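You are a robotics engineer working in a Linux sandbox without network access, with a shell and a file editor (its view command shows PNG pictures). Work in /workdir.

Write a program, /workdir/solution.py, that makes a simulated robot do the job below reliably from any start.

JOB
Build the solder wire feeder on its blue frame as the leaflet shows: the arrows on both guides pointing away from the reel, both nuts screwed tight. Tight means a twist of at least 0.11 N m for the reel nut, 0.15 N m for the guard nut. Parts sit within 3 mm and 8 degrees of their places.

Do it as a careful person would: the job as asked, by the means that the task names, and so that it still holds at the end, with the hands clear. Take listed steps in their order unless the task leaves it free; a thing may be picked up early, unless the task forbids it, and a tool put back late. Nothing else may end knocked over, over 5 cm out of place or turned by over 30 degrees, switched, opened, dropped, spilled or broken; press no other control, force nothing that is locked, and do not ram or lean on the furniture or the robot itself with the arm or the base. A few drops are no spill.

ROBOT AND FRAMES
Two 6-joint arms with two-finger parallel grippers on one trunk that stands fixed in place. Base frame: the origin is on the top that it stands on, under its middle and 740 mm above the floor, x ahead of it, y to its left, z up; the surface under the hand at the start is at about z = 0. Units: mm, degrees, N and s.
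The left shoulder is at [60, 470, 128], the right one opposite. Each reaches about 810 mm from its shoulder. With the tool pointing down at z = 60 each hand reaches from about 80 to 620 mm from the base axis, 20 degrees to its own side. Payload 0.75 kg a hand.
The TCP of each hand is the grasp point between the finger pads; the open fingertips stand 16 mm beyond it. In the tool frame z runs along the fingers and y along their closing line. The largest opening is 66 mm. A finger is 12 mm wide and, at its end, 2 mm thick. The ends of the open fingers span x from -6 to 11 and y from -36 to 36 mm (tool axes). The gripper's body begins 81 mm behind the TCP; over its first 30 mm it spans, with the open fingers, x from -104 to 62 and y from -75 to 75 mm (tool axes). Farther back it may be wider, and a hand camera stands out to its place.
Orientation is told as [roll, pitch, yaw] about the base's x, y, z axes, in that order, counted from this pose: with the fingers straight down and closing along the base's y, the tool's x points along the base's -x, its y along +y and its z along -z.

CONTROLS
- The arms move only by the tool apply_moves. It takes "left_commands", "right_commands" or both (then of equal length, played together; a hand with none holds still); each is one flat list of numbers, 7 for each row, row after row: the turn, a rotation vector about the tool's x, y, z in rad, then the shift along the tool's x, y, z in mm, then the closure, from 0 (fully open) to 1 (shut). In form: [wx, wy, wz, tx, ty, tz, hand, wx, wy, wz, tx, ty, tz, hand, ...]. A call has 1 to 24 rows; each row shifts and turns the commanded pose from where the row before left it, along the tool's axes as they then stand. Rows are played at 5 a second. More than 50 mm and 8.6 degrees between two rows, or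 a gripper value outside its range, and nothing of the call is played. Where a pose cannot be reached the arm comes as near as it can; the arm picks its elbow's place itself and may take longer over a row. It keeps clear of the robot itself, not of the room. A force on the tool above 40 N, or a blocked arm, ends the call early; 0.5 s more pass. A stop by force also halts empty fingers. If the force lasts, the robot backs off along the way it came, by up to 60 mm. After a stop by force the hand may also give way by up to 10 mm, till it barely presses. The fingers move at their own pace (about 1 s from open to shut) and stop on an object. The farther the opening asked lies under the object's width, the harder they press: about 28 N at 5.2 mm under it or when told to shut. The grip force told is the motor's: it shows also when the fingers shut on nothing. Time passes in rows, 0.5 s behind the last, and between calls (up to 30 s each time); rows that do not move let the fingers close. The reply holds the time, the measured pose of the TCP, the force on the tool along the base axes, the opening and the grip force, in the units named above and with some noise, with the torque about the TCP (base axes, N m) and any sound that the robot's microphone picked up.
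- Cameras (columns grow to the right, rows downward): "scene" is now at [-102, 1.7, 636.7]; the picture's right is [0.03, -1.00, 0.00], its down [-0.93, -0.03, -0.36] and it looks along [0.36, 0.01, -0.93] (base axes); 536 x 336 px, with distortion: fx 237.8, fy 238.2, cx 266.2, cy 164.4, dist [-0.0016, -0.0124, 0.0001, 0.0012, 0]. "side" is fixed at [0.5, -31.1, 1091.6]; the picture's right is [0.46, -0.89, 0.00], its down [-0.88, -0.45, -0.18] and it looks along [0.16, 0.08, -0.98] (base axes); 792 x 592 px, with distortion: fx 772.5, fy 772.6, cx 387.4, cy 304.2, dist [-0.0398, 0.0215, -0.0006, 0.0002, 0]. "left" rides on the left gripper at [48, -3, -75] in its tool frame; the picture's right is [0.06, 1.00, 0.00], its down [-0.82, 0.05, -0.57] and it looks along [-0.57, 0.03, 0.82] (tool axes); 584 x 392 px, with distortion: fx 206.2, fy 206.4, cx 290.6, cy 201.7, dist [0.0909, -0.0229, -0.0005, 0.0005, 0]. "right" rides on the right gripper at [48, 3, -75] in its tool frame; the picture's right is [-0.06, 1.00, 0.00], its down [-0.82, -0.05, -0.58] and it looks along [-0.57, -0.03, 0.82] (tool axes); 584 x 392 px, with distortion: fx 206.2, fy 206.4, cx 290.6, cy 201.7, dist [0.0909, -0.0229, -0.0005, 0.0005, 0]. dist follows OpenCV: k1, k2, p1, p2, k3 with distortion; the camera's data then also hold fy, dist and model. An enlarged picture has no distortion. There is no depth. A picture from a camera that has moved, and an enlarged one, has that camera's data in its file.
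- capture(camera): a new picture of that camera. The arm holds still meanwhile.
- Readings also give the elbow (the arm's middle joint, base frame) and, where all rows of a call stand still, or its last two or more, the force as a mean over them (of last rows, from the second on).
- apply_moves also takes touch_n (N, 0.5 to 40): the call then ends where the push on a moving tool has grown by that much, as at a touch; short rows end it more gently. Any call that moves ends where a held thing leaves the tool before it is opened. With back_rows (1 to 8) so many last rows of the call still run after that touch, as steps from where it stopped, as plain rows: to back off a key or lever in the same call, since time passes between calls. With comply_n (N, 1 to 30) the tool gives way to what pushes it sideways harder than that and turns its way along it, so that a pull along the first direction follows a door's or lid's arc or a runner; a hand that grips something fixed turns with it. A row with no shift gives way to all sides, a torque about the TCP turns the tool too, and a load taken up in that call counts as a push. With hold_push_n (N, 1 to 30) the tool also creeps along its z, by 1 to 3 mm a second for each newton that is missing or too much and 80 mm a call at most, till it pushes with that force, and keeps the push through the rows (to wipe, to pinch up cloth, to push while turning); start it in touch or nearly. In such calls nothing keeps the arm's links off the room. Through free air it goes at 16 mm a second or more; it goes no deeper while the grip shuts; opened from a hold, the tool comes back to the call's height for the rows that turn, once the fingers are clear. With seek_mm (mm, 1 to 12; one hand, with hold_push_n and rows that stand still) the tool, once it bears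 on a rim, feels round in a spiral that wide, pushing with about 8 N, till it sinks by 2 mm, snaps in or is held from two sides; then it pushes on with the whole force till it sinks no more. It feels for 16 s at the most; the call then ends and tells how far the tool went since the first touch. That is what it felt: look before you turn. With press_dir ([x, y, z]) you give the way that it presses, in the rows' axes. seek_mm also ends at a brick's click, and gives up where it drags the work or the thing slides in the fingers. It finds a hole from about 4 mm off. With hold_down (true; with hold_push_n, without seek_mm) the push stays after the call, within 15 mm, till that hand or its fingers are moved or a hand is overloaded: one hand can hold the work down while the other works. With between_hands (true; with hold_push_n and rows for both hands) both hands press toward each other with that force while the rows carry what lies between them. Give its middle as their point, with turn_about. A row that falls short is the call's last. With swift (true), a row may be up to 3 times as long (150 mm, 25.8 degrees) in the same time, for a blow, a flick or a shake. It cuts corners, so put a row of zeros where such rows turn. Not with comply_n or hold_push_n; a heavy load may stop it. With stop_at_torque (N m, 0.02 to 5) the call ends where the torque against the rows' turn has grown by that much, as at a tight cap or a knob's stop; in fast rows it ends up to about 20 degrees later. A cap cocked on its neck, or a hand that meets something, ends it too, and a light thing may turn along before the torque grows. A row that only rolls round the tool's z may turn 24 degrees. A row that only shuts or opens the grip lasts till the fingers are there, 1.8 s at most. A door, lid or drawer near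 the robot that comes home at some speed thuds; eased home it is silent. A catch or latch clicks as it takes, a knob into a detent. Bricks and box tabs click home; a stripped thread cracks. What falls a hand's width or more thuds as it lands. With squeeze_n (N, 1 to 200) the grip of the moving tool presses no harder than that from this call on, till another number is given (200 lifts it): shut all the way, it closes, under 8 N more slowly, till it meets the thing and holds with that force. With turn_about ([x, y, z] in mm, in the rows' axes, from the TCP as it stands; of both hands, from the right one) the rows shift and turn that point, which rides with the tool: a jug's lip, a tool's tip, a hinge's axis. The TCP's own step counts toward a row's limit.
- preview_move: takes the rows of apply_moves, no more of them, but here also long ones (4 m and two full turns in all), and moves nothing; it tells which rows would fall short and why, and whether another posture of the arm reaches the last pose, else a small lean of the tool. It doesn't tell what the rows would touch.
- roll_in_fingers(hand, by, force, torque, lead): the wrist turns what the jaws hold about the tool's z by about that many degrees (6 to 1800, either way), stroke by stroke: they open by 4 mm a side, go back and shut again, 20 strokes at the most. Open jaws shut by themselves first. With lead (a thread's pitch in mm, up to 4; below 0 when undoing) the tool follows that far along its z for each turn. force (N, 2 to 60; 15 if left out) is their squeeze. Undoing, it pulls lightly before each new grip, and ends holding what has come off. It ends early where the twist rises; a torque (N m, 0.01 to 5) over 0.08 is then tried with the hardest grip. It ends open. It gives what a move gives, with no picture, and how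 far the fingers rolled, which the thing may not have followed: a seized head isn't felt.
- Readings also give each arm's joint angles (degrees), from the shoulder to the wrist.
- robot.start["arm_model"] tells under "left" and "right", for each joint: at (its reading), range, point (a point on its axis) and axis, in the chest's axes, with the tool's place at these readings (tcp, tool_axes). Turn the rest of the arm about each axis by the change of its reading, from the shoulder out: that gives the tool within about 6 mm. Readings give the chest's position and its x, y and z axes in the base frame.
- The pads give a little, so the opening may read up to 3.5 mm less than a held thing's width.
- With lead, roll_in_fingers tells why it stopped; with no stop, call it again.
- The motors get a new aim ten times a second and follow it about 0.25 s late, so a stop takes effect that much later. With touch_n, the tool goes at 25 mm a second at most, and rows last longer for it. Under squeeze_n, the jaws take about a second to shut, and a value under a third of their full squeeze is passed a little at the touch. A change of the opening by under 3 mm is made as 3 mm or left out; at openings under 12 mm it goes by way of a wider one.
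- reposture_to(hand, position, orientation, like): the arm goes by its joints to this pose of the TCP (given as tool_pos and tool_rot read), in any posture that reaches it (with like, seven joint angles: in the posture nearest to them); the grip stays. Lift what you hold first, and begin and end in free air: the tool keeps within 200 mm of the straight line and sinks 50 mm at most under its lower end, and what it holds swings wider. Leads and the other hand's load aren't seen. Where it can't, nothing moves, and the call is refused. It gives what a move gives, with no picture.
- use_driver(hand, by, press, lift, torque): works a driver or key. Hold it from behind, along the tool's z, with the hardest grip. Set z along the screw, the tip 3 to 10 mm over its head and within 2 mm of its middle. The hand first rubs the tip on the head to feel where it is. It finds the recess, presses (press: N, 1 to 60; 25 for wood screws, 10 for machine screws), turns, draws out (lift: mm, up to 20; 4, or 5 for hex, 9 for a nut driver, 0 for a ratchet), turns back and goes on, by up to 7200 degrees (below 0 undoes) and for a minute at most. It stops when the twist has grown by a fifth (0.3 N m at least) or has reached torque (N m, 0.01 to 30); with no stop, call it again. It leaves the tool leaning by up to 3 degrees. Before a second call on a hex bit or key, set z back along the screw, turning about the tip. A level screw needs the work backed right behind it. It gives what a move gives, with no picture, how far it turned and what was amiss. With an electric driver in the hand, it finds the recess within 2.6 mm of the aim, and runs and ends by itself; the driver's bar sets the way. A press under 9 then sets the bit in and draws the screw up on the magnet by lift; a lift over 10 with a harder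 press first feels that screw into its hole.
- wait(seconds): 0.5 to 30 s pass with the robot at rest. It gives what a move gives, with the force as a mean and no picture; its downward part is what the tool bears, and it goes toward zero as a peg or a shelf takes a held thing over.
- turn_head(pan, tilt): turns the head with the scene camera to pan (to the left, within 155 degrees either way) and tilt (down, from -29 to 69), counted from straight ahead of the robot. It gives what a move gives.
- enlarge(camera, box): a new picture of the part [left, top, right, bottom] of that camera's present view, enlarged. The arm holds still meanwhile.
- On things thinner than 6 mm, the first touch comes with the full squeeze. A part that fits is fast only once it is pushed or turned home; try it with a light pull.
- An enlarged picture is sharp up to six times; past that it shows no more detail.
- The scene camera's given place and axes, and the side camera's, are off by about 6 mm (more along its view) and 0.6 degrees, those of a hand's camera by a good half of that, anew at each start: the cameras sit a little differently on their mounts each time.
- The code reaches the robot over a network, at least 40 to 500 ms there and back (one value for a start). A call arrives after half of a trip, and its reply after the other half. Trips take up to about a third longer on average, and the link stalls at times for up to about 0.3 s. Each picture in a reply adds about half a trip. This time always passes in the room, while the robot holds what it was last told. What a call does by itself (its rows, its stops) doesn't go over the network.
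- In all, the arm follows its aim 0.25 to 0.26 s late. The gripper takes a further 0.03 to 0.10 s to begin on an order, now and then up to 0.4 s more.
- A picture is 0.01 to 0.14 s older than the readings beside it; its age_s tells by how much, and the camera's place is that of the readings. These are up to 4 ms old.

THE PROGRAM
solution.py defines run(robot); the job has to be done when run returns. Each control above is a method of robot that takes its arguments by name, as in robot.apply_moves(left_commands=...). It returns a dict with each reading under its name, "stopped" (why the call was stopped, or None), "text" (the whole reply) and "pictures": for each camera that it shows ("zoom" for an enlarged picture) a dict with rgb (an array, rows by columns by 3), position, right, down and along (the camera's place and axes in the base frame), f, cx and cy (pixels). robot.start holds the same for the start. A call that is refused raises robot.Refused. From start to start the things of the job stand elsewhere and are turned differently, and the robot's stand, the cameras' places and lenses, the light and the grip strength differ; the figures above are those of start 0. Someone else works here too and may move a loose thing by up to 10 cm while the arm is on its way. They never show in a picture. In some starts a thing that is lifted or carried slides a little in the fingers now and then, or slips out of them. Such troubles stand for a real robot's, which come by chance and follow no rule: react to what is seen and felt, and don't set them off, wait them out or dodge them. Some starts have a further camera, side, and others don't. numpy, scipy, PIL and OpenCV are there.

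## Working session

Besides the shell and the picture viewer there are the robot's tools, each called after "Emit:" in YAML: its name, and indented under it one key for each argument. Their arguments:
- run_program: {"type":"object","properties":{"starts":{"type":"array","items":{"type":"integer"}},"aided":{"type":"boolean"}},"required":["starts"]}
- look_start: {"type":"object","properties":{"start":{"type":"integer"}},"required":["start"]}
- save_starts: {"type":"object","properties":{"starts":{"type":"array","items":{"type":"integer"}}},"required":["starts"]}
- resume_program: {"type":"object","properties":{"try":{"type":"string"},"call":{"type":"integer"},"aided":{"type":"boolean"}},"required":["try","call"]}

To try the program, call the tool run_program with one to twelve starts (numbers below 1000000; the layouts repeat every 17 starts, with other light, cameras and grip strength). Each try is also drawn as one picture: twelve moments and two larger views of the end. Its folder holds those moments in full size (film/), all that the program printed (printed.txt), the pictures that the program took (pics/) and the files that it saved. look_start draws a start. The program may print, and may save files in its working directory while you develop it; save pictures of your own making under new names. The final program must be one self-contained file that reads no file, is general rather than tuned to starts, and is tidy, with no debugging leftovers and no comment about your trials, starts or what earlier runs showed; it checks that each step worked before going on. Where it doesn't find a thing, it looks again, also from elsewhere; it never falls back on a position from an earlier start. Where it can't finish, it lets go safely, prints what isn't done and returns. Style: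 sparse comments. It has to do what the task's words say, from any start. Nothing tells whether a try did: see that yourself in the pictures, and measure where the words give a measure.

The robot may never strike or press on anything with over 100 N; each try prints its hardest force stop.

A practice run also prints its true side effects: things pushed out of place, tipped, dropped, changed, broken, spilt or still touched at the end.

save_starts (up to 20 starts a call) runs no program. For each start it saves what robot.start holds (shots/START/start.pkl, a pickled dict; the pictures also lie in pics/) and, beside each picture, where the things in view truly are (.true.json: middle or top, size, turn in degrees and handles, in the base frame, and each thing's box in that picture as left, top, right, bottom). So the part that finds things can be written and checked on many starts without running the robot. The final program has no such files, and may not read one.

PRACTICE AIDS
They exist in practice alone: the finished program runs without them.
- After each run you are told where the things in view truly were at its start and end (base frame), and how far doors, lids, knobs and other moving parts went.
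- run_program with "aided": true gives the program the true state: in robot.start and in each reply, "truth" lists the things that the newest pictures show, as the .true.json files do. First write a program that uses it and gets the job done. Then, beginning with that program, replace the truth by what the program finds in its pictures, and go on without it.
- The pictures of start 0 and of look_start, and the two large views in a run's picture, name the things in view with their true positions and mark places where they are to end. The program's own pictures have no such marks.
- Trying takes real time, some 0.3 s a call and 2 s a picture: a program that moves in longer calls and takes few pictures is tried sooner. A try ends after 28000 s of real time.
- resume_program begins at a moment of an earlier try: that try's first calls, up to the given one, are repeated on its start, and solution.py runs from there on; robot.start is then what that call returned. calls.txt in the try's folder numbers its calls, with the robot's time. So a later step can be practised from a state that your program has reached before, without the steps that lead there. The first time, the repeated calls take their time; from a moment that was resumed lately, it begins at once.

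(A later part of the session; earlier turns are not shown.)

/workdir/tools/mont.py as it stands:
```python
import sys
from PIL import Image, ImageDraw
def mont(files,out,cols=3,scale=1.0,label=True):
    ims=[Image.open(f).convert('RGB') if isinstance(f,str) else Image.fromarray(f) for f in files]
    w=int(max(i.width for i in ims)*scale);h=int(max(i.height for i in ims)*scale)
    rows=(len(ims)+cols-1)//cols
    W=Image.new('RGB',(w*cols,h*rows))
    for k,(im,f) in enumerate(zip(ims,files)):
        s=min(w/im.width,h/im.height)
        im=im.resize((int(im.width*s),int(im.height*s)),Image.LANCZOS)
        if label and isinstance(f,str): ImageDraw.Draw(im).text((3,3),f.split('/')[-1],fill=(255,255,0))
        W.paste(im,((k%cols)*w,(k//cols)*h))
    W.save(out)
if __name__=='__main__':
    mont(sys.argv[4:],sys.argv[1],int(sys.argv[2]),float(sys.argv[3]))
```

```bash
cd /workdir && ls && wc -l src/*.py && cat src/a_geom.py src/b_shape.py src/c_view.py
```

```text
exp
pics
runs
shots
solution.py
src
start0
tools
   63 src/a_geom.py
   99 src/b_shape.py
  147 src/c_view.py
   92 src/d_models.py
   66 src/d_parts.py
  111 src/e_find.py
  195 src/f_arm.py
  457 src/g_job.py
 1230 total
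"""Builds the solder wire feeder with two arms, guided by the head and hand cameras."""
import functools
import itertools

import cv2
import numpy as np
from scipy.optimize import least_squares
from scipy.spatial import ConvexHull
from scipy.spatial.transform import Rotation


# ---------------------------------------------------------------- poses (4 x 4, mm and degrees)

def pose(p=(0, 0, 0), rot=None):
    T = np.eye(4)
    T[:3, 3] = p
    if rot is not None:
        T[:3, :3] = rot
    return T


def turn(x=0, y=0, z=0):
    return pose(rot=Rotation.from_euler("xyz", [x, y, z], degrees=True).as_matrix())


def shift(x=0, y=0, z=0):
    return pose((x, y, z))


def inv(T):
    return pose(-T[:3, :3].T @ T[:3, 3], T[:3, :3].T)


def apply(T, X):
    return np.asarray(X, float) @ T[:3, :3].T + T[:3, 3]


def twist(T):
    return np.r_[T[:3, 3], np.degrees(Rotation.from_matrix(T[:3, :3]).as_rotvec())]


def untwist(d):
    return pose(d[:3], Rotation.from_rotvec(np.radians(d[3:])).as_matrix())


def yaw_of(T):
    return np.degrees(np.arctan2(T[1, 0] - T[0, 1], T[0, 0] + T[1, 1]))


def tilt_of(T):
    return np.degrees(np.arccos(np.clip(T[2, 2], -1, 1)))


def wrap(a, period=360):
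    return (a + period / 2) % period - period / 2


def norm(v):
    return np.linalg.norm(v, axis=-1)


DOWN = pose(rot=np.diag([-1.0, 1.0, -1.0]))


# ---------------------------------------------------------------- shapes made of convex solids

def ring(x, y, z, r, n=24, phase=0):
    a = np.radians(phase + np.arange(n) * 360 / n)
    return np.c_[x + r * np.cos(a), y + r * np.sin(a), np.full(n, float(z))]


def lathe(x, y, profile, n=24, phase=0):
    return np.vstack([ring(x, y, z, r, n, phase) for r, z in profile])


def rect(x0, x1, y0, y1, z, corner=0.0):
    if not corner:
        return np.array([[x0, y0, z], [x1, y0, z], [x1, y1, z], [x0, y1, z]], float)
    centres = [(x1 - corner, y1 - corner), (x0 + corner, y1 - corner), (x0 + corner, y0 + corner), (x1 - corner, y0 + corner)]
    return np.vstack([ring(x, y, z, corner, 8, 90 * k)[:3] for k, (x, y) in enumerate(centres)])


def block(x0, x1, y0, y1, z0, z1, bevel=0.0, corner=0.0):
    if not bevel:
        return np.vstack([rect(x0, x1, y0, y1, z, corner) for z in (z0, z1)])
    inner = [rect(x0 + bevel, x1 - bevel, y0 + bevel, y1 - bevel, z, corner / 2) for z in (z0, z1)]
    return np.vstack(inner + [rect(x0, x1, y0, y1, z, corner) for z in (z0 + bevel, z1 - bevel)])


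def rod(x0, x1, y, z, r0, r1):
    return lathe(-z, y, [(r0, x0), (r1, x1)], 12)[:, [2, 1, 0]] * [1, 1, -1]


class Shape:
    """Solids give outlines and hide things; marks are closed lines on them, bores lie just under a top.

    Each comes with a weight that tells how well its edges show in a picture.
    """

    def __init__(self, solids, marks=(), bores=()):
        self.first_bore = sum(len(v) for v, _ in [*solids, *marks])
        marks = [*marks, *bores]
        groups = [v for v, _ in solids] + [v for v, _ in marks]
        ends = np.cumsum([len(v) for v in groups])
        index = [np.arange(e - len(v), e) for e, v in zip(ends, groups)]
        self.points = np.vstack(groups)
        self.solids = [(i, w) for i, (_, w) in zip(index, solids)]
        self.marks = [(i, w) for i, (_, w) in zip(index[len(solids):], marks)]
        self.planes = [np.unique(ConvexHull(v).equations.round(4), axis=0) for v, _ in solids]
        self.balls = [(v.mean(0), norm(v - v.mean(0)).max()) for v, _ in solids]

    def solid(self, k):
        return self.points[self.solids[k][0]]

    def skin(self):
        """Points along the edges between each solid's corners, some 6 mm apart."""
        points = []
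        for k in range(len(self.solids)):
            corners = self.solid(k)
            pairs = corners[ConvexHull(corners).simplices[:, [0, 1, 1, 2, 2, 0]].reshape(-1, 2)]
            points += [np.linspace(a, b, int(norm(a - b) / 6) + 2) for a, b in pairs]
        points = np.vstack(points)
        return points[np.unique(np.round(points / 4), axis=0, return_index=True)[1]]

    def distance(self, X):
        """How near the nearest of the points X comes, at least."""
        return min((X @ planes[:, :3].T + planes[:, 3]).max(1).min() for planes in self.planes) if len(X) else np.inf

    def hides(self, eye, X, margin=-0.05, skip=None):
        """Which of the points X are out of sight from eye (both in the shape's own frame)."""
        hidden = np.zeros(len(X), bool)
        ray = X - eye
        unit = ray / norm(ray)[:, None]
        for k, (planes, (centre, radius)) in enumerate(zip(self.planes, self.balls)):
            near = ~hidden & (norm(np.cross(unit, centre - eye)) < radius + 2 * abs(margin))
            if skip is not None:
                near &= skip != k
            if not near.any():
                continue
            height = planes[:, :3] @ eye + planes[:, 3] - margin
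            rate = ray[near] @ planes[:, :3].T
            t = -height / np.where(np.abs(rate) < 1e-9, 1e-9, rate)
            enter = np.where(rate < 0, t, 0).max(1)
            leave = np.where(rate >= 0, t, 1).min(1)
            hidden[np.flatnonzero(near)[enter < leave]] = True
        return hidden

    def edges(self, view, T):
        """Vertex pairs of the outlines and marks, with their weights and solids (-1 for marks)."""
        cam = apply(inv(view.pose) @ T, self.points)
        out = []
        for k, (index, weight) in enumerate(self.solids):
            if weight and cam[index, 2].min() > 3:
                flat = (cam[index, :2] / cam[index, 2:]).astype(np.float32)
                loop = index[cv2.convexHull(flat, returnPoints=False).ravel()]
                out.append(np.c_[loop, np.roll(loop, -1), np.tile([weight, k], (len(loop), 1))])
        for index, weight in self.marks:
            if cam[index, 2].min() > 3:
                out.append(np.c_[index, np.roll(index, -1), np.tile([weight, -1], (len(index), 1))])
        return np.vstack(out) if out else np.zeros((0, 4))


# ---------------------------------------------------------------- pictures and edge fitting

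class View:
    """A picture with its lens, and its camera's pose as the robot reads it."""

    def __init__(self, picture):
        self.rgb = np.asarray(picture["rgb"], np.float32)
        self.smooth = cv2.GaussianBlur(self.rgb, (0, 0), 0.7)
        axes = np.array([picture["right"], picture["down"], picture["along"]], float).T
        self.pose = pose(picture["position"], Rotation.from_matrix(axes).as_matrix())
        self.f = np.array([picture["f"], picture.get("fy", picture["f"])], float)
        self.centre = np.array([picture["cx"], picture["cy"]], float)
        self.dist = np.array(picture.get("dist", np.zeros(5)), float)
        self.size = np.array(self.rgb.shape[1::-1])

    def pixels(self, X):
        cam = apply(inv(self.pose), X)
        x, y = np.moveaxis(np.clip(cam[..., :2] / np.maximum(cam[..., 2:], 1e-3), -1.75, 1.75), -1, 0)
        k1, k2, p1, p2, k3 = self.dist
        r2 = x * x + y * y
        held = np.minimum(r2, 3.0)
        gain = 1 + held * (k1 + held * (k2 + held * k3))
        bent = [x * gain + 2 * p1 * x * y + p2 * (r2 + 2 * x * x), y * gain + p1 * (r2 + 2 * y * y) + 2 * p2 * x * y]
        return np.stack(bent, -1) * self.f + self.centre

    def rays(self, uv):
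        lens = np.array([[self.f[0], 0, self.centre[0]], [0, self.f[1], self.centre[1]], [0, 0, 1]])
        flat = cv2.undistortPoints(np.array(uv, float).reshape(-1, 1, 2), lens, self.dist).reshape(-1, 2)
        return np.c_[flat, np.ones(len(flat))] @ self.pose[:3, :3].T

    def on_plane(self, uv, z, T=np.eye(4)):
        """Where pixels meet the plane at height z of the frame T, in that frame."""
        eye, rays = apply(inv(T), self.pose[:3, 3]), self.rays(uv) @ T[:3, :3]
        return eye + rays * ((z - eye[2]) / np.minimum(rays[:, 2], -1e-3))[:, None]

    def inside(self, uv, margin=0):
        return np.all((uv >= margin) & (uv <= self.size - 1 - margin), axis=-1)

    def sample(self, image, uv):
        uv = uv.astype(np.float32)
        return cv2.remap(image, uv[..., 0], uv[..., 1], cv2.INTER_LINEAR, borderMode=cv2.BORDER_REPLICATE)


class Trace:
    """Points on a shape's visible edges in one view, and the picture's edges across each of them."""

    def __init__(self, shape, T, view, others=(), spacing=4.0):
        self.view = view
        edges = shape.edges(view, T)
        i, j = edges[:, 0].astype(int), edges[:, 1].astype(int)
        world = apply(T, shape.points)
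        depth = apply(inv(view.pose), world)[:, 2]
        span = norm(world[i] - world[j]) * view.f[0] / np.minimum(depth[i], depth[j]).clip(40)
        span = np.where(span < 30, norm(view.pixels(world[i]) - view.pixels(world[j])), span)
        total = np.r_[0, np.cumsum(span)]
        at = np.arange(spacing / 2, total[-1], spacing)
        e = np.searchsorted(total, at, side="right") - 1
        t = (at - total[e]) / span[e]
        X = world[i[e]] * (1 - t[:, None]) + world[j[e]] * t[:, None]
        keep = view.inside(view.pixels(X), 3)
        eye = view.pose[:3, 3]
        raised = apply(inv(T), X) + np.outer(i[e] >= shape.first_bore, [0, 0, 1.5])
        keep[keep] = ~shape.hides(apply(inv(T), eye), raised[keep], skip=edges[e[keep], 3])
        for other, To, margin in others:
            keep[keep] = ~other.hides(apply(inv(To), eye), apply(inv(To), X[keep]), margin)
        e, X = e[keep], X[keep]
        self.i, self.j, self.t = i[e], j[e], t[keep]
        self.weight, self.solid = edges[e, 2], edges[e, 3].astype(int)
        self.local = apply(inv(T), X)
        self.uv = view.pixels(X)
        way = world[self.j] - world[self.i]
        along = view.pixels(X + 0.1 * way / norm(way)[:, None]) - self.uv
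        self.along = along / norm(along)[:, None].clip(1e-9)
        self.normal = self.along[:, ::-1] * [1, -1]
        self.px_per_mm = view.f[0] / norm(X - eye)

    def search(self, reach, key=None):
        """Offsets and strengths of the edges within reach pixels; key is the thing's colour map."""
        steps = np.arange(-int(reach) - 3, int(reach) + 4, dtype=float)
        line = self.uv[:, None] + self.normal[:, None] * steps[:, None]
        strips = [self.view.sample(self.view.smooth, line + self.along[:, None] * d) for d in (-1.5, 0, 1.5)]
        colour = np.mean(strips, axis=0)
        slope = norm(colour[:, 2:] - colour[:, :-2])
        left, mid, right = slope[:, :-2], slope[:, 1:-1], slope[:, 2:]
        peak = (mid >= left) & (mid > right) & self.view.inside(line[:, 2:-2], 1)
        self.offsets = steps[2:-2] + 0.5 * (left - right) / np.minimum(left - 2 * mid + right, -1e-6) * peak
        contrast = mid / (12 + 0.12 * colour[:, 2:-2].max(-1))
        self.strength = peak * contrast ** 2 / (1 + contrast ** 2)
        if key is not None:
            inner = self.view.sample(key, line)
            drop = (inner[:, :-4] - inner[:, 4:]).clip(0, 1)
            self.strength *= np.where(self.solid[:, None] >= 0, 0.3 + 0.7 * np.sqrt(drop), 1)

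    def match(self, T, sigma):
        """Distance of each point to its likeliest edge (px) and how well that edge fits, from 0 to 1."""
        moved = ((self.view.pixels(apply(T, self.local)) - self.uv) * self.normal).sum(1)
        gap = self.offsets - moved[:, None]
        merit = self.strength * np.exp(-0.5 * (gap / np.reshape(sigma, (-1, 1))) ** 2)
        best = merit.argmax(1)
        rows = np.arange(len(best))
        return gap[rows, best], merit[rows, best]

    def jacobian(self, T, axes):
        """Pixels across the edge for each mm and degree that the thing moves along and about axes."""
        X = apply(T, self.local)
        here = self.view.pixels(X)
        grad = np.stack([((self.view.pixels(X + 0.01 * a) - here) * self.normal).sum(1) * 100 for a in axes[:3, :3].T], 1)
        return np.c_[grad, np.radians(np.cross(apply(inv(axes), X), grad))]


class Fit:
    """Moves a shape from the pose prior until its edges lie on those of the pictures.

    spread is the prior's uncertainty (3 x mm, 3 x degrees) along and about axes.
    """

    def __init__(self, shape, views, prior, spread, axes=None, others=(), reach=(3, 1.2, 0.5), key=None, start=None):
        axes = prior if axes is None else axes
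        stiffness = np.diag(1 / np.square(np.asarray(spread, float)))
        T = prior if start is None else start
        self.pose, self.score, self.count, self.spread = T, 0.0, 0, np.asarray(spread, float)
        for mm in reach:
            traces = [t for t in (Trace(shape, T, v, others) for v in views) if len(t.uv) > 3]
            if not traces:
                self.score = 0.0
                return
            for t in traces:
                t.reach = float(np.clip(mm * np.median(t.px_per_mm), 2.0, 40))
                t.search(t.reach * 1.5, key(t.view) if key else None)
            for narrow in (0.8, 0.6, 0.45, 0.35, 0.35):
                H = stiffness.copy()
                g = -stiffness @ twist(inv(axes) @ T @ inv(prior) @ axes)
                for t in traces:
                    gap, merit = t.match(T, max(t.reach * narrow, 0.8))
                    J = t.jacobian(T, axes)
                    w = 0.25 * merit * t.weight / (0.3 ** 2 + (0.12 * t.px_per_mm) ** 2 + (0.1 * t.reach) ** 2)
                    H += J.T @ (J * w[:, None])
                    g += J.T @ (w * gap)
                T = axes @ untwist(np.linalg.solve(H, g)) @ inv(axes) @ T
        merit = np.concatenate([t.match(T, np.hypot(0.7, 0.2 * t.px_per_mm))[1] for t in traces])
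        weight = np.concatenate([t.weight for t in traces])
        self.pose, self.traces, self.count = T, traces, len(weight)
        self.score = float(merit @ weight / weight.sum())
        self.cov = np.linalg.inv(H)
        self.spread = np.sqrt(np.diag(self.cov))
```

```bash
cd /workdir && cat src/d_models.py src/d_parts.py src/e_find.py
```

```text
# ---------------------------------------------------------------- the frame and its parts

PLATE_Z = 31.7


def pin(x, y, z0, z1, r, chamfer, rise):
    return lathe(x, y, [(r, z0), (r, z1 - rise), (r - chamfer, z1)])


def puck(r, z0, z1, bevel):
    return lathe(0, 0, [(r - bevel, z0), (r, z0 + bevel), (r, z1 - bevel), (r - bevel, z1)], 32)


def frame_shape():
    solids = [block(-102, 102, -58, 58, -5, 0, 1.5), pin(34, -11.4, 0, 10, 11, 0.7, 0.7),
              pin(34, -45, 0, 30, 7, 0.7, 0.7), pin(64, -45, 0, 30, 7, 0.7, 0.7), pin(-66, 22, 0, 45.7, 5, 0.8, 1.2),
              lathe(34, -11.4, [(4.62, 10), (4.62, 23), (3.04, 25.5)], 6)]
    marks = [(ring(34, -11.4, 25.5, 3.04, 6), 0.5)]
    pins = [(x, y, 0, 11, 2.5, 0.95, 1.4) for x, y in ((76, -7), (76, 10), (-8, -7), (-8, 11))]
    pins += [(74, 38, 0, 16, 3, 1.15, 1.7), (-4, 38, 0, 19, 4, 1.15, 1.7), (64, -45, 30, 43, 3, 1.15, 1.7),
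             (34, -45, 30, 56, 3, 1, 1), (-66, 22, 45.7, 59.3, 4, 1, 1)]
    for x, y, z0, z1, r, chamfer, rise in pins:
        solids.append(pin(x, y, z0, z1, r, chamfer, rise))
        marks += [(ring(x, y, z1, r - chamfer), 0.5), (ring(x, y, z1 - rise, r + 0.02), 0.4)]
    for x, y in itertools.product((-92, 92), (-48, 48)):
        marks += [(ring(x, y, 0.7, 3.1), 1), (ring(x, y, 1.1, 1.4), 0.5)]
    return Shape([(s, 1) for s in solids], marks)


def guide_shape(*fittings):
    arrow = np.array([[-4, -5, 28.02], [5, 0, 28.02], [-4, 5, 28.02]])
    return Shape([(block(-8, 8, -15, 15, 0, 28, 0.8, 2.6), 1), *fittings],
                 [(arrow, 2), (rect(-8, 8, -15, 15, 27.2, 2.6), 0.5)])


def nut_shape(r, z0, z1, collar, bore):
    return Shape([(puck(r, z0, z1, 0.1), 1), (lathe(0, 0, [(collar, 0), (collar, z0)]), 1)],
                 [(ring(0, 0, z1, r - 0.1, 32), 0.5)], [(ring(0, 0, z1 - 0.45, bore), 1)])


FRAME = frame_shape()
LEVER = Shape([(block(-52, 52, -9, 9, 0, 11.3, 1, 2), 1), (block(-14, 6, -31.5, -8, 0, 10, 1, 2), 1),
               (pin(-4, -23.2, 10, 26, 3.45, 1.1, 1.8), 1), (apply(turn(z=90), rod(9, 17, -17, 6, 2.5, 2.5)), 0.3)],
              [(ring(-4, -23.2, 26, 2.35), 0.5), (rect(-52, 52, -9, 9, 10.3, 2), 0.5)],
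              [(ring(-42, 0, 10.1, 4.25), 2), (ring(36, 0, 10.1, 3.4), 2)])
PINCH_ROLLER = Shape([(puck(13, 0, 16, 1), 1)],
                     [(ring(0, 0, 16, 7.5), 1), (ring(0, 0, 16, 4.75), 0.5), (ring(0, 0, 15, 13, 32), 0.3)],
                     [(ring(0, 0, 15, 3.75), 1)])
DRIVE_ROLLER = Shape([(puck(12.95, 0, 16, 0.25), 1)],
                     [(ring(0, 0, 16, 6.35, 6), 1), (ring(0, 0, 16, 12.7, 32), 0.3), (ring(0, 0, 7.7, 12.95, 32), 0.3)],
                     [(ring(0, 0, 14.8, 4.95, 6), 1)])
INLET = guide_shape((rod(8, 18, 0, 18, 1.8, 0.9), 0.3), (rod(-10, -8, 0, 18, 4.8, 4.8), 0.5))
OUTLET = guide_shape((rod(-17.5, -8, 0, 18, 0.7, 1.2), 0.3), (rod(8, 14, 0, 18, 5, 5), 0.5),
                     (rod(14, 24, 0, 18, 2.5, 2.5), 0.5))
GUARD = Shape([(block(-38, 38, -9, 9, 0, 14, 0.9, 2), 1), (block(-38, 38, 9, 76, 0, 3), 1)],
              [(ring(-4, 0, 14, 4.25), 0.5), (ring(26, 0, 14, 4.25), 0.5), (rect(-38, 38, -9, 9, 13.1, 2), 0.5)],
              [(ring(-4, 0, 13, 3.35), 2), (ring(26, 0, 13, 3.35), 2)])
CORK = Shape([(puck(21, 0, 11, 1.3), 0.7)], [(ring(0, 0, 9.7, 21, 32), 1), (ring(0, 0, 1.3, 21, 32), 1)],
             [(ring(0, 0, 9.5, 5.3), 1)])
REEL = Shape([(puck(27, 32.6, 36, 0.65), 1), (puck(27, 0, 3.4, 0.65), 1), (lathe(0, 0, [(23.7, 3.4), (23.7, 32.6)], 32), 1)],
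             [(ring(0, 0, 36, 6.6), 0.5)], [(ring(0, 0, 34.7, 5.3), 1)])
GUARD_NUT = nut_shape(12.7, 7, 19, 7.1, 3.35)
REEL_NUT = nut_shape(16.7, 6, 20, 10, 4.45)


# ---------------------------------------------------------------- the gripper, in its tool frame

TIP = 16.0


def finger_pair(points, gap):
    return [(np.asarray(points, float) + [0, gap / 2, 0]) * [1, side, 1] for side in (-1, 1)]


@functools.lru_cache(None)
def fingers(gap):
    sections = [rect(-2.5, 8.5, 0, 2, TIP), rect(-27, 26, 3, 24, -45), rect(-22, 22, 3, 24, -72)]
    return Shape([(f, 0) for f in finger_pair(np.vstack(sections), gap)])


def finger_outline(gap):
    lines = [[(11.63, 11.29, -4), (8.38, 1.41, 15.02)], [(6.5, 0.26, 16.97), (-0.58, 0.05, 16.2)],
             [(-3.03, 0.27, 13.52), (-15.33, 3.74, -20)]]
    return Shape([], [(f, 1) for line in lines for f in finger_pair(line, gap)])


WRIST = Shape([(block(-36, 36, -78, 78, -115, -75), 0), (block(-106, 0, -28, 28, -150, -81), 0),
               (block(0, 70, -18, 18, -105, -62), 0), (block(-50, 50, -50, 50, -250, -110), 0)])
MAST = Shape([(lathe(0, 0, [(52, 0), (52, 40), (35, 90)], 12), 0), (np.vstack([ring(0, 0, 60, 28, 8), ring(-100, 0, 620, 28, 8)]), 0)])
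LEAFLET = Shape([(np.vstack([rect(0, 10, -215, 215, 0), rect(140, 200, -215, 215, 270)]), 0)])


# ---------------------------------------------------------------- what to know of each thing

class Kind:
    """A thing to find. period: the turn after which it looks alike (0 round, 180 but for its arrow)."""

    def __init__(self, name, shape, key, period=0, patches=None, base=0.0):
        self.name, self.shape, self.key, self.period, self.base = name, shape, key, period, base
        self.patches = patches or [shape.solid(0)]
        body = np.vstack(self.patches)
        low, high = body.min(0), body.max(0)
        self.middle = np.r_[(low + high)[:2] / 2, 0]
        self.size = norm(body[:, :2] - self.middle[:2]).max()
        self.blob = 0.2 * np.sqrt(np.prod((high - low)[:2])) + 2
        self.face = high[2]
        self.height = shape.points[:, 2].max()
        self.turns = [turn(z=a) for a in {0: range(0, 360, 15), 60: range(0, 360, 60)}.get(period, [0])]

    def spread(self, across, up, tilt, yaw):
        return [across, across, up, tilt, tilt, yaw if self.period else 0.01]

    def alike(self, T, near):
        """The pose that looks the same as T and is turned most nearly like near."""
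        off = yaw_of(inv(T) @ near)
        return T @ turn(z={0: off, 60: off - wrap(off, 60)}.get(self.period, 0))

    def arrow(self, view, T):
        """How clearly a guide's arrow points along its x: 0.2 at best, below 0 if it points the other way."""
        if self.period != 180:
            return 0.0
        spots = np.array([[-2.7, -2.7, 28], [-2.7, 2.7, 28], [2.7, -2.7, 28], [2.7, 2.7, 28]])
        light = np.log(view.sample(view.smooth, view.pixels(apply(T, spots))[None])[0].max(-1) + 10)
        return float(np.clip(0.5 * (light[2:].mean() - light[:2].mean()), -0.2, 0.2))

    def fitted(self, seat, entry, width, tips, along=(2.0,), yaw=0, pitch=0.0, torque=0.0):
        """Its seat on the frame, how far above that it meets its pin, and how the fingers take it."""
        self.seat, self.entry, self.width, self.pitch, self.torque = shift(*seat), entry, width, pitch, torque
        self.grasps = [shift(x, 0, tips + TIP) @ turn(z=yaw + 180 * k) @ DOWN for k, x in enumerate(along)]
        return self


BASE = Kind("frame", FRAME, lambda t: t.tinted(-118, 22, 0.25), 360, base=PLATE_Z)
PARTS = [
    Kind("pinch lever", LEVER, lambda t: t.tinted(76, 13, 0.4), 360, [LEVER.solid(0), LEVER.solid(1)])
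    .fitted((38, 38, 0), 19, 18, 2.5, (-23, -29)),
    Kind("pinch roller", PINCH_ROLLER, lambda t: t.tinted(4, 20, 0.4))
    .fitted((34, 14.8, 10), 16, 26, 4),
    Kind("drive roller", DRIVE_ROLLER, lambda t: t.tinted(77, 12, 0.4) * (0.6 + 0.4 * band(t.chroma, 0, 1.2, 0.2)), 60)
    .fitted((34, -11.4, 10), 15.5, 26, 4, (0,), 30),
    Kind("inlet guide", INLET, lambda t: t.bright(), 180, [rect(-8, 8, -15, 15, 28)])
    .fitted((-8, 2, 0), 11, 30, 13, (2, -2)),
    Kind("outlet guide", OUTLET, lambda t: t.tinted(158, 25, 0.45), 180)
    .fitted((76, 1.5, 0), 11, 30, 13, (2, -2)),
    Kind("roller guard", GUARD, lambda t: np.maximum(t.tinted(45, 22, 0.2, 1.0), 0.6 * t.bright()), 360,
         [rect(-38, 38, -9, 9, 14), GUARD.solid(1)])
    .fitted((38, -45, 30), 26, 18, 5.5, (8, 2)),
    Kind("guard nut", GUARD_NUT, lambda t: t.tinted(82, 12, 0.5) * (0.6 + 0.4 * band(t.chroma, 1.15, 9, 0.2)))
    .fitted((34, -45, 44), 12, 25.4, 8, (0,), pitch=1.0, torque=0.15),
    Kind("cork brake disc", CORK, lambda t: t.tinted(59, 12, 0.3, 0.9), 0, [ring(0, 0, 11, 21)])
    .fitted((-66, 22, 0), 59.3, 42, 2.5),
    Kind("wire reel", REEL, lambda t: t.tinted(42, 16, 0.6))
    .fitted((-66, 22, 11), 48.3, 54, 22),
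    Kind("reel nut", REEL_NUT, lambda t: t.dark())
    .fitted((-66, 22, 47), 12.3, 33.4, 7.5, (0,), pitch=1.25, torque=0.11),
]


# ---------------------------------------------------------------- finding things

def band(x, low, high, soft):
    return np.clip(np.minimum(x - low, high - x) / soft + 0.5, 0, 1)


class Tones:
    """Hue, chroma and local brightness of a picture, balanced on the grey bench."""

    def __init__(self, view, hidden=None):
        self.view = view
        self.clear = np.ones(view.rgb.shape[:2], np.float32) if hidden is None else 1 - hidden.astype(np.float32)
        log = np.log(view.smooth + 10)
        light = log.mean(-1)
        tint = log - light[..., None]
        grey = (norm(tint) < 0.25) & (light > np.log(60)) & (self.clear > 0)
        if grey.sum() < 100:
            grey[:] = True
        log = log - np.median(tint[grey], axis=0)
        red, yellow = log[..., 0] - log[..., 1], log[..., 1] - log[..., 2]
        self.hue, self.chroma = np.degrees(np.arctan2(yellow, red)), np.hypot(red, yellow)
        bench = np.median(light[grey])
        filled = np.where((self.clear > 0) & (self.chroma < 0.3) & (light > bench - 0.5), light, bench)
        window = int(np.clip(55 * view.f[0] / view.pose[2, 3], 10, 120)) * 2 + 1
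        self.light = light - cv2.medianBlur((filled * 45).astype(np.uint8), window) / np.float32(45)

    def tinted(self, hue, width, low, high=9):
        return band(wrap(self.hue - hue), -width, width, 8) * band(self.chroma, low, high, 0.4 * low)

    def dark(self):
        return band(self.light, -9, -0.5, 0.3) * band(self.chroma, -1, 0.3, 0.1)

    def bright(self):
        return band(self.light, 0.12, 9, 0.16) * band(self.chroma, -1, 0.25, 0.1)


def flatten(view, image, z, centre, half, cell):
    """The picture laid on the level plane at z: a square map with x along its columns and y along its rows."""
    steps = np.arange(-half, half + 1) * cell
    x, y = np.meshgrid(centre[0] + steps, centre[1] + steps)
    uv = view.pixels(np.stack([x, y, np.full_like(x, z)], -1))
    return view.sample(image.astype(np.float32), uv) * view.inside(uv)


def stencil(kind, T, eye, z, half, cell):
    """The outline of the coloured patches, as flatten would show it, and a rim round it."""
    inner = np.zeros((2 * half + 1,) * 2, np.uint8)
    for patch in kind.patches:
        X = apply(T, patch)
        flat = (eye + (X - eye) * ((z - eye[2]) / (X[:, 2:] - eye[2])) - apply(T, kind.middle))[:, :2] / cell + half
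        cv2.fillConvexPoly(inner, cv2.convexHull((flat * 16).astype(np.int32)), 1, shift=4)
    rim = cv2.dilate(inner, np.ones((3, 3), np.uint8), iterations=int(6 / cell)) - inner
    return inner.astype(np.float32), rim.astype(np.float32)


def search(kind, tones, centre, radius, others=(), allowed=lambda p: True):
    """The thing's likely poses within radius of centre, as (quality, pose), the best first."""
    view, cell = tones.view, 1.5 if kind.size < 100 else 3.0
    z, eye = kind.base + kind.face, view.pose[:3, 3]
    half, play = int((kind.size + 12) / cell) + 6, int((0.5 * kind.size + 8) / cell)
    whole = int(radius / cell) + half + play
    clear = flatten(view, tones.clear, z, centre, whole, cell)
    key = flatten(view, kind.key(tones), z, centre, whole, cell) * clear
    sigma = kind.blob / cell
    blobs = cv2.GaussianBlur(key, (0, 0), sigma) - cv2.GaussianBlur(key, (0, 0), 2 * sigma)
    peaks = np.argwhere((blobs >= cv2.dilate(blobs, np.ones((int(2 * sigma) + 3,) * 2))) & (blobs > 0.05))
    peaks = [p for p in peaks if norm(p - whole) * cell < radius and allowed(centre[:2] + (p[::-1] - whole) * cell)]
    matches = []
    for row, col in sorted(peaks, key=lambda p: -blobs[tuple(p)])[:16]:
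        window = np.s_[row - half - play:row + half + play + 1, col - half - play:col + half + play + 1]
        middle = shift(*(centre[:2] + (np.array([col, row]) - whole) * cell), kind.base)
        tries = []
        for yaw in range(0, kind.period, 6 if kind.size > 30 else 12) if kind.period > 60 else [0]:
            T = middle @ turn(z=yaw) @ shift(*-kind.middle)
            inner, rim = (cv2.matchTemplate(key[window], m, cv2.TM_CCORR)
                          / np.maximum(cv2.matchTemplate(clear[window], m, cv2.TM_CCORR), 0.6 * m.sum())
                          for m in stencil(kind, T, eye, z, half, cell))
            _, match, _, at = cv2.minMaxLoc(inner - rim)
            tries.append((match, shift(*(np.array(at) - play) * cell) @ T))
        matches += [t for k, t in enumerate(tries) if t[0] >= max(tries[k - 1][0], tries[(k + 1) % len(tries)][0], 0.15)]

    def rated(match, T):
        T = shift(z=kind.base - T[2, 3]) @ T
        fit = Fit(kind.shape, [view], T, kind.spread(8, 5, 1, 12), others=others, reach=(4, 2, 1))
        return (fit.score + 0.4 * match + kind.arrow(view, fit.pose)) * (fit.count > 20), fit.pose, match

    turns = {60: [0, 15, 30, 45], 180: [0, 180]}.get(kind.period, [0])
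    found = [rated(m, T @ turn(z=yaw)) for m, T in sorted(matches, key=lambda m: -m[0])[:10] for yaw in turns]
    for _, T, match in sorted(found, key=lambda f: -f[0])[:2]:
        found += [rated(match, T @ shift(*step)) for step in ring(0, 0, 0, 4, 6)]
    return [f[:2] for f in sorted(found, key=lambda f: -f[0])]


def find_leaflet(view):
    """The pose of the leaflet's lower edge: where a wide stretch of fine print begins."""
    grey = np.log(view.smooth.mean(-1) + 10)
    lines = cv2.morphologyEx(grey, cv2.MORPH_BLACKHAT, np.ones((7, 7), np.uint8)) > 0.12
    half, cell, centre = 110, 4.0, np.array([450.0, 0.0])
    busy = flatten(view, cv2.GaussianBlur(cv2.dilate(lines.astype(np.float32), np.ones((5, 5))), (0, 0), 2), 0, centre, half, cell)
    best = (0, None)
    for yaw in range(-24, 25, 2):
        turned = cv2.warpAffine(busy, cv2.getRotationMatrix2D((half, half), yaw, 1), busy.shape)
        across = cv2.blur(turned, (1, 105))
        edge = np.roll(cv2.blur(across, (3, 1)), -1, 1) - np.roll(cv2.blur(across, (9, 1)), 5, 1)
        deep = np.roll(cv2.blur(across, (31, 1)), -15, 1)
        _, merit, _, at = cv2.minMaxLoc((edge * deep)[:, 40:-40])
        if merit > best[0]:
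            best = (merit, shift(*centre) @ turn(z=yaw) @ shift((at[0] + 40 - half) * cell, (at[1] - half) * cell))
    return best
```

```bash
cd /workdir && cat src/f_arm.py tools/build.py tools/devhooks.py tools/dev.py
```

```text
# ---------------------------------------------------------------- arms

JOINTS = [0, 1, 3, 4, 5, 6]
OPEN = 66.0
FRICTION = np.array([0.22, 0.55, 0.45, 0.08, 0.05, 0.2])


class Trouble(Exception):
    """A step did not work."""


class Chain:
    """An arm's six moving joints."""

    def __init__(self, start, hand):
        model = start["arm_model"][hand]
        chest = pose(start["chest position"], Rotation.from_matrix(np.transpose(start["chest axes"])).as_matrix())
        self.rest = np.array(model["at"])[JOINTS]
        self.limits = np.array(model["range"])[JOINTS]
        self.points = apply(chest, model["point"])[JOINTS]
        self.axes = np.array(model["axis"])[JOINTS] @ chest[:3, :3].T
        self.axes /= norm(self.axes)[:, None]
        self.tool = chest @ pose(model["tcp"], Rotation.from_matrix(np.transpose(model["tool_axes"])).as_matrix())

    def walk(self, q):
        """The tool's pose, and each joint's point and axis."""
        T, points, axes = np.eye(4), [], []
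        turns = Rotation.from_rotvec(self.axes * np.radians(q - self.rest)[:, None]).as_matrix()
        for point, axis, R in zip(self.points, self.axes, turns):
            points.append(apply(T, point))
            axes.append(T[:3, :3] @ axis)
            T = T @ pose(point - R @ point, R)
        return T @ self.tool, np.array(points), np.array(axes)

    def forward(self, q):
        return self.walk(q)[0]

    def inverse(self, goal, q):
        q = np.array(q, float)
        for _ in range(40):
            T, points, axes = self.walk(q)
            miss = np.r_[goal[:3, 3] - T[:3, 3], 3 * twist(goal @ inv(T))[3:]]
            if np.abs(miss).max() < 1e-3:
                break
            J = np.vstack([np.radians(np.cross(axes, T[:3, 3] - points)).T, 3 * axes.T])
            step = np.linalg.solve(J.T @ J + 1e-3 * np.eye(6), J.T @ miss)
            q += step * min(1, 25 / np.abs(step).max())
        return q


class Arm:
    """One arm. Poses are true ones: the joints' offsets and the camera's mount are allowed for."""

    def __init__(self, robot, hand):
        self.robot, self.hand = robot, hand
        self.side = 1 if hand == "left" else -1
        self.chain = Chain(robot.start, hand)
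        self.shoulder = self.chain.points[1]
        self.offsets = np.zeros(6)
        self.bias = np.array([0, -0.6, -0.6, 0, 0, 0])
        self.closure = 0.0
        self.frame = self.load = self.held = None
        self.note(robot.start)
        self.aim = self.read
        self.lens = View(robot.start["pictures"][hand])
        self.given_mount = self.mount = inv(self.read) @ self.lens.pose

    def note(self, reply):
        self.read = pose(reply[self.hand + "_tool_pos"]) @ turn(*reply[self.hand + "_tool_rot"]) @ DOWN
        self.q = self.chain.inverse(self.read, np.array(reply[self.hand + "_joint angles"])[JOINTS])
        self.gap = reply[self.hand + "_finger_gap"]
        self.force = np.array(reply[self.hand + "_contact_force"], float)
        self.stopped, self.text = reply["stopped"], reply["text"]

    @property
    def tool(self):
        return self.chain.forward(self.q + self.offsets)

    def joints_for(self, goal, near=None):
        """Motor angles that put the tool at goal, or None if it is out of reach."""
        if near is None:
            dx, dy = goal[:2, 3] - self.shoulder[:2]
            swing = -self.side * np.degrees(np.arctan2(dy, dx))
            near = [swing, 15, 70, 0, 90, wrap(swing + self.side * yaw_of(goal @ DOWN))]
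        q = self.chain.inverse(goal, near) - self.offsets
        within = np.all((q > self.chain.limits[:, 0] + 4) & (q < self.chain.limits[:, 1] - 4))
        return q if within and norm(self.chain.forward(q + self.offsets)[:3, 3] - goal[:3, 3]) < 0.1 else None

    def path(self, q0, q1, step=45.0):
        """Motor angles along a path that is straight in height, distance and bearing from the shoulder."""
        ends = [self.chain.forward(q + self.offsets) for q in (q0, q1)]
        a, b = (complex(*(T[:2, 3] - self.shoulder[:2])) for T in ends)
        swing = np.angle(b / a)
        length = norm(np.array([abs(b) - abs(a), swing * max(abs(a), abs(b)), ends[1][2, 3] - ends[0][2, 3]]))
        change = q1 - q0
        angle = np.hypot(change[5] - change[0], norm(twist(ends[1] @ inv(ends[0]) @ turn(z=-yaw_of(ends[1] @ inv(ends[0]))))[3:]))
        out = []
        count = int(max(length / step, angle / 7.5)) + 1
        for t in np.arange(1, count + 1) / count:
            q = q0 + t * change + self.offsets
            T = self.chain.forward(q)
            at = (abs(a) + t * (abs(b) - abs(a))) * np.exp(1j * (np.angle(a) + t * swing))
            T[:3, 3] = [self.shoulder[0] + at.real, self.shoulder[1] + at.imag, ends[0][2, 3] * (1 - t) + ends[1][2, 3] * t]
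            out.append(self.chain.inverse(T, q) - self.offsets)
        return out

    def play(self, aims, **options):
        """Sends commanded poses as rows; False if the call was stopped."""
        rows = []
        for aim in aims:
            d = twist(inv(self.aim) @ aim)
            count = int(max(norm(d[:3]) / 49.5, norm(d[3:]) / 8.5)) + 1
            for T in [self.aim @ untwist(d * k / count) for k in range(1, count + 1)]:
                d = twist(inv(self.aim) @ T)
                rows.append([*np.radians(d[3:]), *d[:3], self.closure])
                self.aim = T
        for k in range(0, len(rows), 24):
            commands = {self.hand + "_commands": [float(x) for row in rows[k:k + 24] for x in row]}
            self.note(self.robot.apply_moves(**commands, **options))
            if self.stopped:
                LOG('STOP', self.stopped)  # dev
                self.aim = self.read
                return False
        return True

    def follow(self, path, free=True, **options):
        """Runs along motor angles, each aimed past its goal by the joint's sag and friction."""
        aims, start, last = [], self.q, self.q
        command = self.chain.inverse(self.aim, self.q)
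        for q in path:
            moving = np.abs(q - last) > 0.04
            command = np.where(moving, q + self.bias + FRICTION * np.sign(q - last), command)
            aims.append(self.chain.forward(command))
            last = np.where(moving, q, last)
        done = self.play(aims, **options)
        if done and free:
            self.bias += 0.7 * np.where(last != start, last - self.q, 0).clip(-1.5, 1.5)
        return done

    def move(self, goal, step=45.0, free=True, **options):
        q = self.joints_for(goal, self.q + self.offsets)
        if q is None:
            raise Trouble(f"the {self.hand} arm can't reach")
        return self.follow(self.path(self.q, q, step), free, **options)

    def miss(self, goal):
        return twist(inv(goal) @ self.tool)

    def settle(self, goal, across=1.0, up=2.0, tries=5):
        """Moves through free air until the tool is that near to goal."""
        for _ in range(tries):
            if not self.move(goal):
                raise Trouble(f"the {self.hand} arm was stopped: {self.stopped}")
            miss = self.miss(goal)
            if norm(miss[:2]) < across and abs(miss[2]) < up:
                break
        LOG(f"settle {_ + 1} {miss.round(1)}")  # dev
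        if norm(miss[:3]) > 8:
            raise Trouble(f"the {self.hand} arm does not get to its place")

    def allows(self, path):
        """Whether the robot would go along these motor angles without falling short."""
        aims = [self.aim] + [self.chain.forward(q) for q in path[::-1][::len(path) // 23 + 1][::-1]]
        steps = [twist(inv(a) @ b) for a, b in zip(aims, aims[1:])]
        rows = [float(x) for d in steps for x in (*np.radians(d[3:]), *d[:3], self.closure)]
        reply = self.robot.preview_move(**{self.hand + "_commands": rows})
        if f"{self.hand} hand would fall short" in reply: LOG("preview", reply["text"][:400])  # dev
        return f"{self.hand} hand would fall short" not in reply

    def grip(self, gap, **options):
        self.closure = float(np.clip(1 - gap / OPEN, 0, 1))
        self.play([self.aim], **options)

    def sighted(self, picture):
        view = View(picture)
        view.joints = self.chain.inverse(view.pose @ inv(self.given_mount), self.q)
        view.tool = self.chain.forward(view.joints + self.offsets)
        view.pose = view.tool @ self.mount
        view.fingers = (fingers(round(self.gap)), view.tool, 1.5)
        return view

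    def look(self):
        return self.sighted(self.robot.capture(camera=self.hand)["pictures"][self.hand])

    def zoom(self, points, margin=8.0):
        """An enlarged picture of some points in the room."""
        self.lens.pose = self.tool @ self.mount
        uv = self.lens.pixels(points)
        room = margin * self.lens.f[0] / norm(np.mean(points, axis=0) - self.lens.pose[:3, 3])
        half = self.lens.size / 2 * np.clip(((np.ptp(uv, axis=0) + 2 * room) / self.lens.size).max(), 0.2, 0.98)
        middle = np.clip((uv.min(0) + uv.max(0)) / 2, half, self.lens.size - 1 - half)
        box = [int(x) for x in (*(middle - half), *(middle + half))]
        return self.sighted(self.robot.enlarge(camera=self.hand, box=box)["pictures"]["zoom"])
import sys,glob
s=''.join(open(f).read() for f in sorted(glob.glob('/workdir/src/*.py')))
if 'final' in sys.argv: s=''.join(l for l in s.splitlines(True) if not l.rstrip().endswith('# dev'))
else: s+=open('/workdir/tools/devhooks.py').read()+''.join(open(f).read() for f in sys.argv[1:])
compile(s,'solution.py','exec'); open('/workdir/solution.py','w').write(s); print(len(s.splitlines()),'lines')


_STATE = dict(n=0, t=0.0, pic=0, file=None)
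def LOG(*a):
    if _STATE['file'] is None:
        _STATE['file'] = open('log.txt', 'w'); np.set_printoptions(suppress=True, linewidth=250)
    print(f"[{_STATE['n']:3d} {_STATE['t']:4.0f}]", *a, file=_STATE['file'], flush=True)
def SHOW(tag, views, items):
    import pickle
    _STATE['pic'] += 1
    out = []
    for view in views:
        im = view.rgb.astype(np.uint8).copy()
        for shape, T, others in items:
            t = Trace(shape, T, view, others, spacing=5.0)
            for (u, v), s in zip(t.uv, t.solid):
                cv2.circle(im, (int(u * 16), int(v * 16)), 10, (0, 255, 0) if s >= 0 else (255, 0, 255), -1, cv2.LINE_AA, 4)
        out.append(im)
    cv2.imwrite(f"v{_STATE['n']:03d}_{tag}.jpg", np.hstack(out)[..., ::-1])
    with open('fits.pkl', 'ab') as f:
        pickle.dump(dict(n=_STATE['n'], tag=tag, poses=[v.pose for v in views], f=[v.f[0] for v in views], tool=getattr(views[0], 'tool', None), T=[i[1] for i in items], gap=_STATE.get('gap')), f)
class TAP:
    def __init__(s, robot): s._r = robot; s.start = robot.start; s.Refused = robot.Refused
    def __getattr__(s, name):
        def call(**k):
            _STATE['n'] += 1
            r = getattr(s._r, name)(**k); _STATE['t'] = r.get('time_s', _STATE['t'])
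            if 'left_finger_gap' in r: _STATE['gap'] = (r['left_finger_gap'], r['right_finger_gap'])
            return r
        return call
import sys,json,pickle,glob,os,time
sys.path.insert(0,'/workdir/tools')
for _f in sorted(glob.glob('/workdir/src/*.py')):
    exec(compile(open(_f).read(),_f,'exec'))
from PIL import Image
from mont import mont
np.set_printoptions(precision=2,suppress=True,linewidth=170)
def loadpic(path):
    path=path.replace('.png','')
    d=json.load(open(path+'.json')); d['rgb']=np.array(Image.open(path+'.png').convert('RGB')); return d
def loadview(path):
    v=View(loadpic(path)); v.name=path; return v
def draw(view,items,scale=2,crop=None):
    im=cv2.resize(view.rgb.astype(np.uint8),None,fx=scale,fy=scale,interpolation=cv2.INTER_CUBIC)
    for it in items:
        shape,T=it[:2]; oth=it[2] if len(it)>2 else ()
        t=Trace(shape,T,view,oth,spacing=3.0)
        for (u,v),s in zip(t.uv,t.solid):
            cv2.circle(im,(int(((u+.5)*scale-.5)*16),int(((v+.5)*scale-.5)*16)),12,(0,255,0) if s>=0 else (255,0,255),-1,cv2.LINE_AA,4)
    if crop is not None: im=im[int(crop[1]*scale):int(crop[3]*scale),int(crop[0]*scale):int(crop[2]*scale)]
    return im
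import importlib.util as _iu
class _PM: pass
pm={k:v for k,v in globals().items() if not k.startswith('__')}
exec(open('/workdir/tools/pmodels.py').read(),pm)
def mount_of(hand):
    s=1 if hand=='left' else -1
    R=np.array([[.06*s,.998,0],[-.817,.049*s,-.575],[-.574,.035*s,.818]]).T
    return pose((48,-3*s,-75),Rotation.from_matrix(R).as_matrix())
def bundle(model,P,free,groups,sched=(2,1.2,.8,.6,.5,.5),psig=3.0,verbose=True):
    """groups: dicts views,T,others,(spread,axes,prior)"""
    P=dict(P);P0=dict(P);nf=len(free)
    pts=lambda P: np.vstack([v for grp in model(P) for v,_ in grp])
    for mm in sched:
        sh=Shape(*model(P)); V0=sh.points
        dV=np.array([(pts({**P,k:P[k]+.01})-V0)/.01 for k in free]) if nf else np.zeros((0,)+V0.shape)
        for g in groups:
            g['tr']=[t for t in (Trace(sh,g['T'],v,g.get('others',())) for v in g['views']) if len(t.uv)>3]
            for t in g['tr']:
                t.reach=float(np.clip(mm*np.median(t.px_per_mm),2,40)); t.search(t.reach*1.5)
                t.dl=dV[:,t.i]*(1-t.t[:,None])+dV[:,t.j]*t.t[:,None]
        for narrow in (.7,.5,.35):
            n=nf+6*len(groups);H=np.zeros((n,n));b=np.zeros(n)
            H[:nf,:nf]=np.eye(nf)/psig**2; b[:nf]=[(P0[k]-P[k])/psig**2 for k in free]
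            for gi,g in enumerate(groups):
                ix=np.r_[np.arange(nf),nf+6*gi+np.arange(6)]
                g.setdefault('prior',g['T'].copy()); A=g['prior']
                S=1/np.square(np.array(g.get('spread',[20,20,20,10,10,10.])))
                H[ix[nf:],ix[nf:]]+=S; b[ix[nf:]]-=S*twist(inv(A)@g['T'])
                for t in g['tr']:
                    gap,merit=t.match(g['T'],max(t.reach*narrow,.8))
                    Jp=t.jacobian(g['T'],g['T'])
                    J=np.c_[np.einsum('knc,nc->nk',t.dl,Jp[:,:3]),Jp]
                    w=.25*merit*t.weight/(.3**2+(.12*t.px_per_mm)**2)
                    H[np.ix_(ix,ix)]+=J.T@(J*w[:,None]); b[ix]+=J.T@(w*gap)
            d=np.linalg.solve(H,b)
            for k,x in zip(free,d): P[k]+=x
            for gi,g in enumerate(groups):
                g['T']=g['T']@untwist(d[nf+6*gi:nf+6*gi+6])
                for t in g['tr']: t.local=t.local+np.einsum('k,knc->nc',d[:nf],t.dl)
    sd=np.sqrt(np.diag(np.linalg.inv(H)))
    if verbose: print(' '.join(f'{k}={P[k]:.2f}({s:.2f})' for k,s in zip(free,sd)))
    return P
def truth_of(S):
    out={}
    for f in glob.glob(f'/workdir/shots/{S%17}/pics/000_*.true.json'):
        for t in json.load(open(f))['things']:
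            o={'pinch lever':(0,-7.5),'inlet guide':(4,0),'outlet guide':(3,0),'roller guard':(0,33.5)}.get(t['name'],(0,0))
            out[t['name']]=shift(*t['centre'][:2],31.7 if t['name']=='feeder frame' else 0)@turn(z=t['yaw'])@shift(-o[0],-o[1],0)
    return out
def LOG(*a): print(*a)
def SHOW(*a): pass
```

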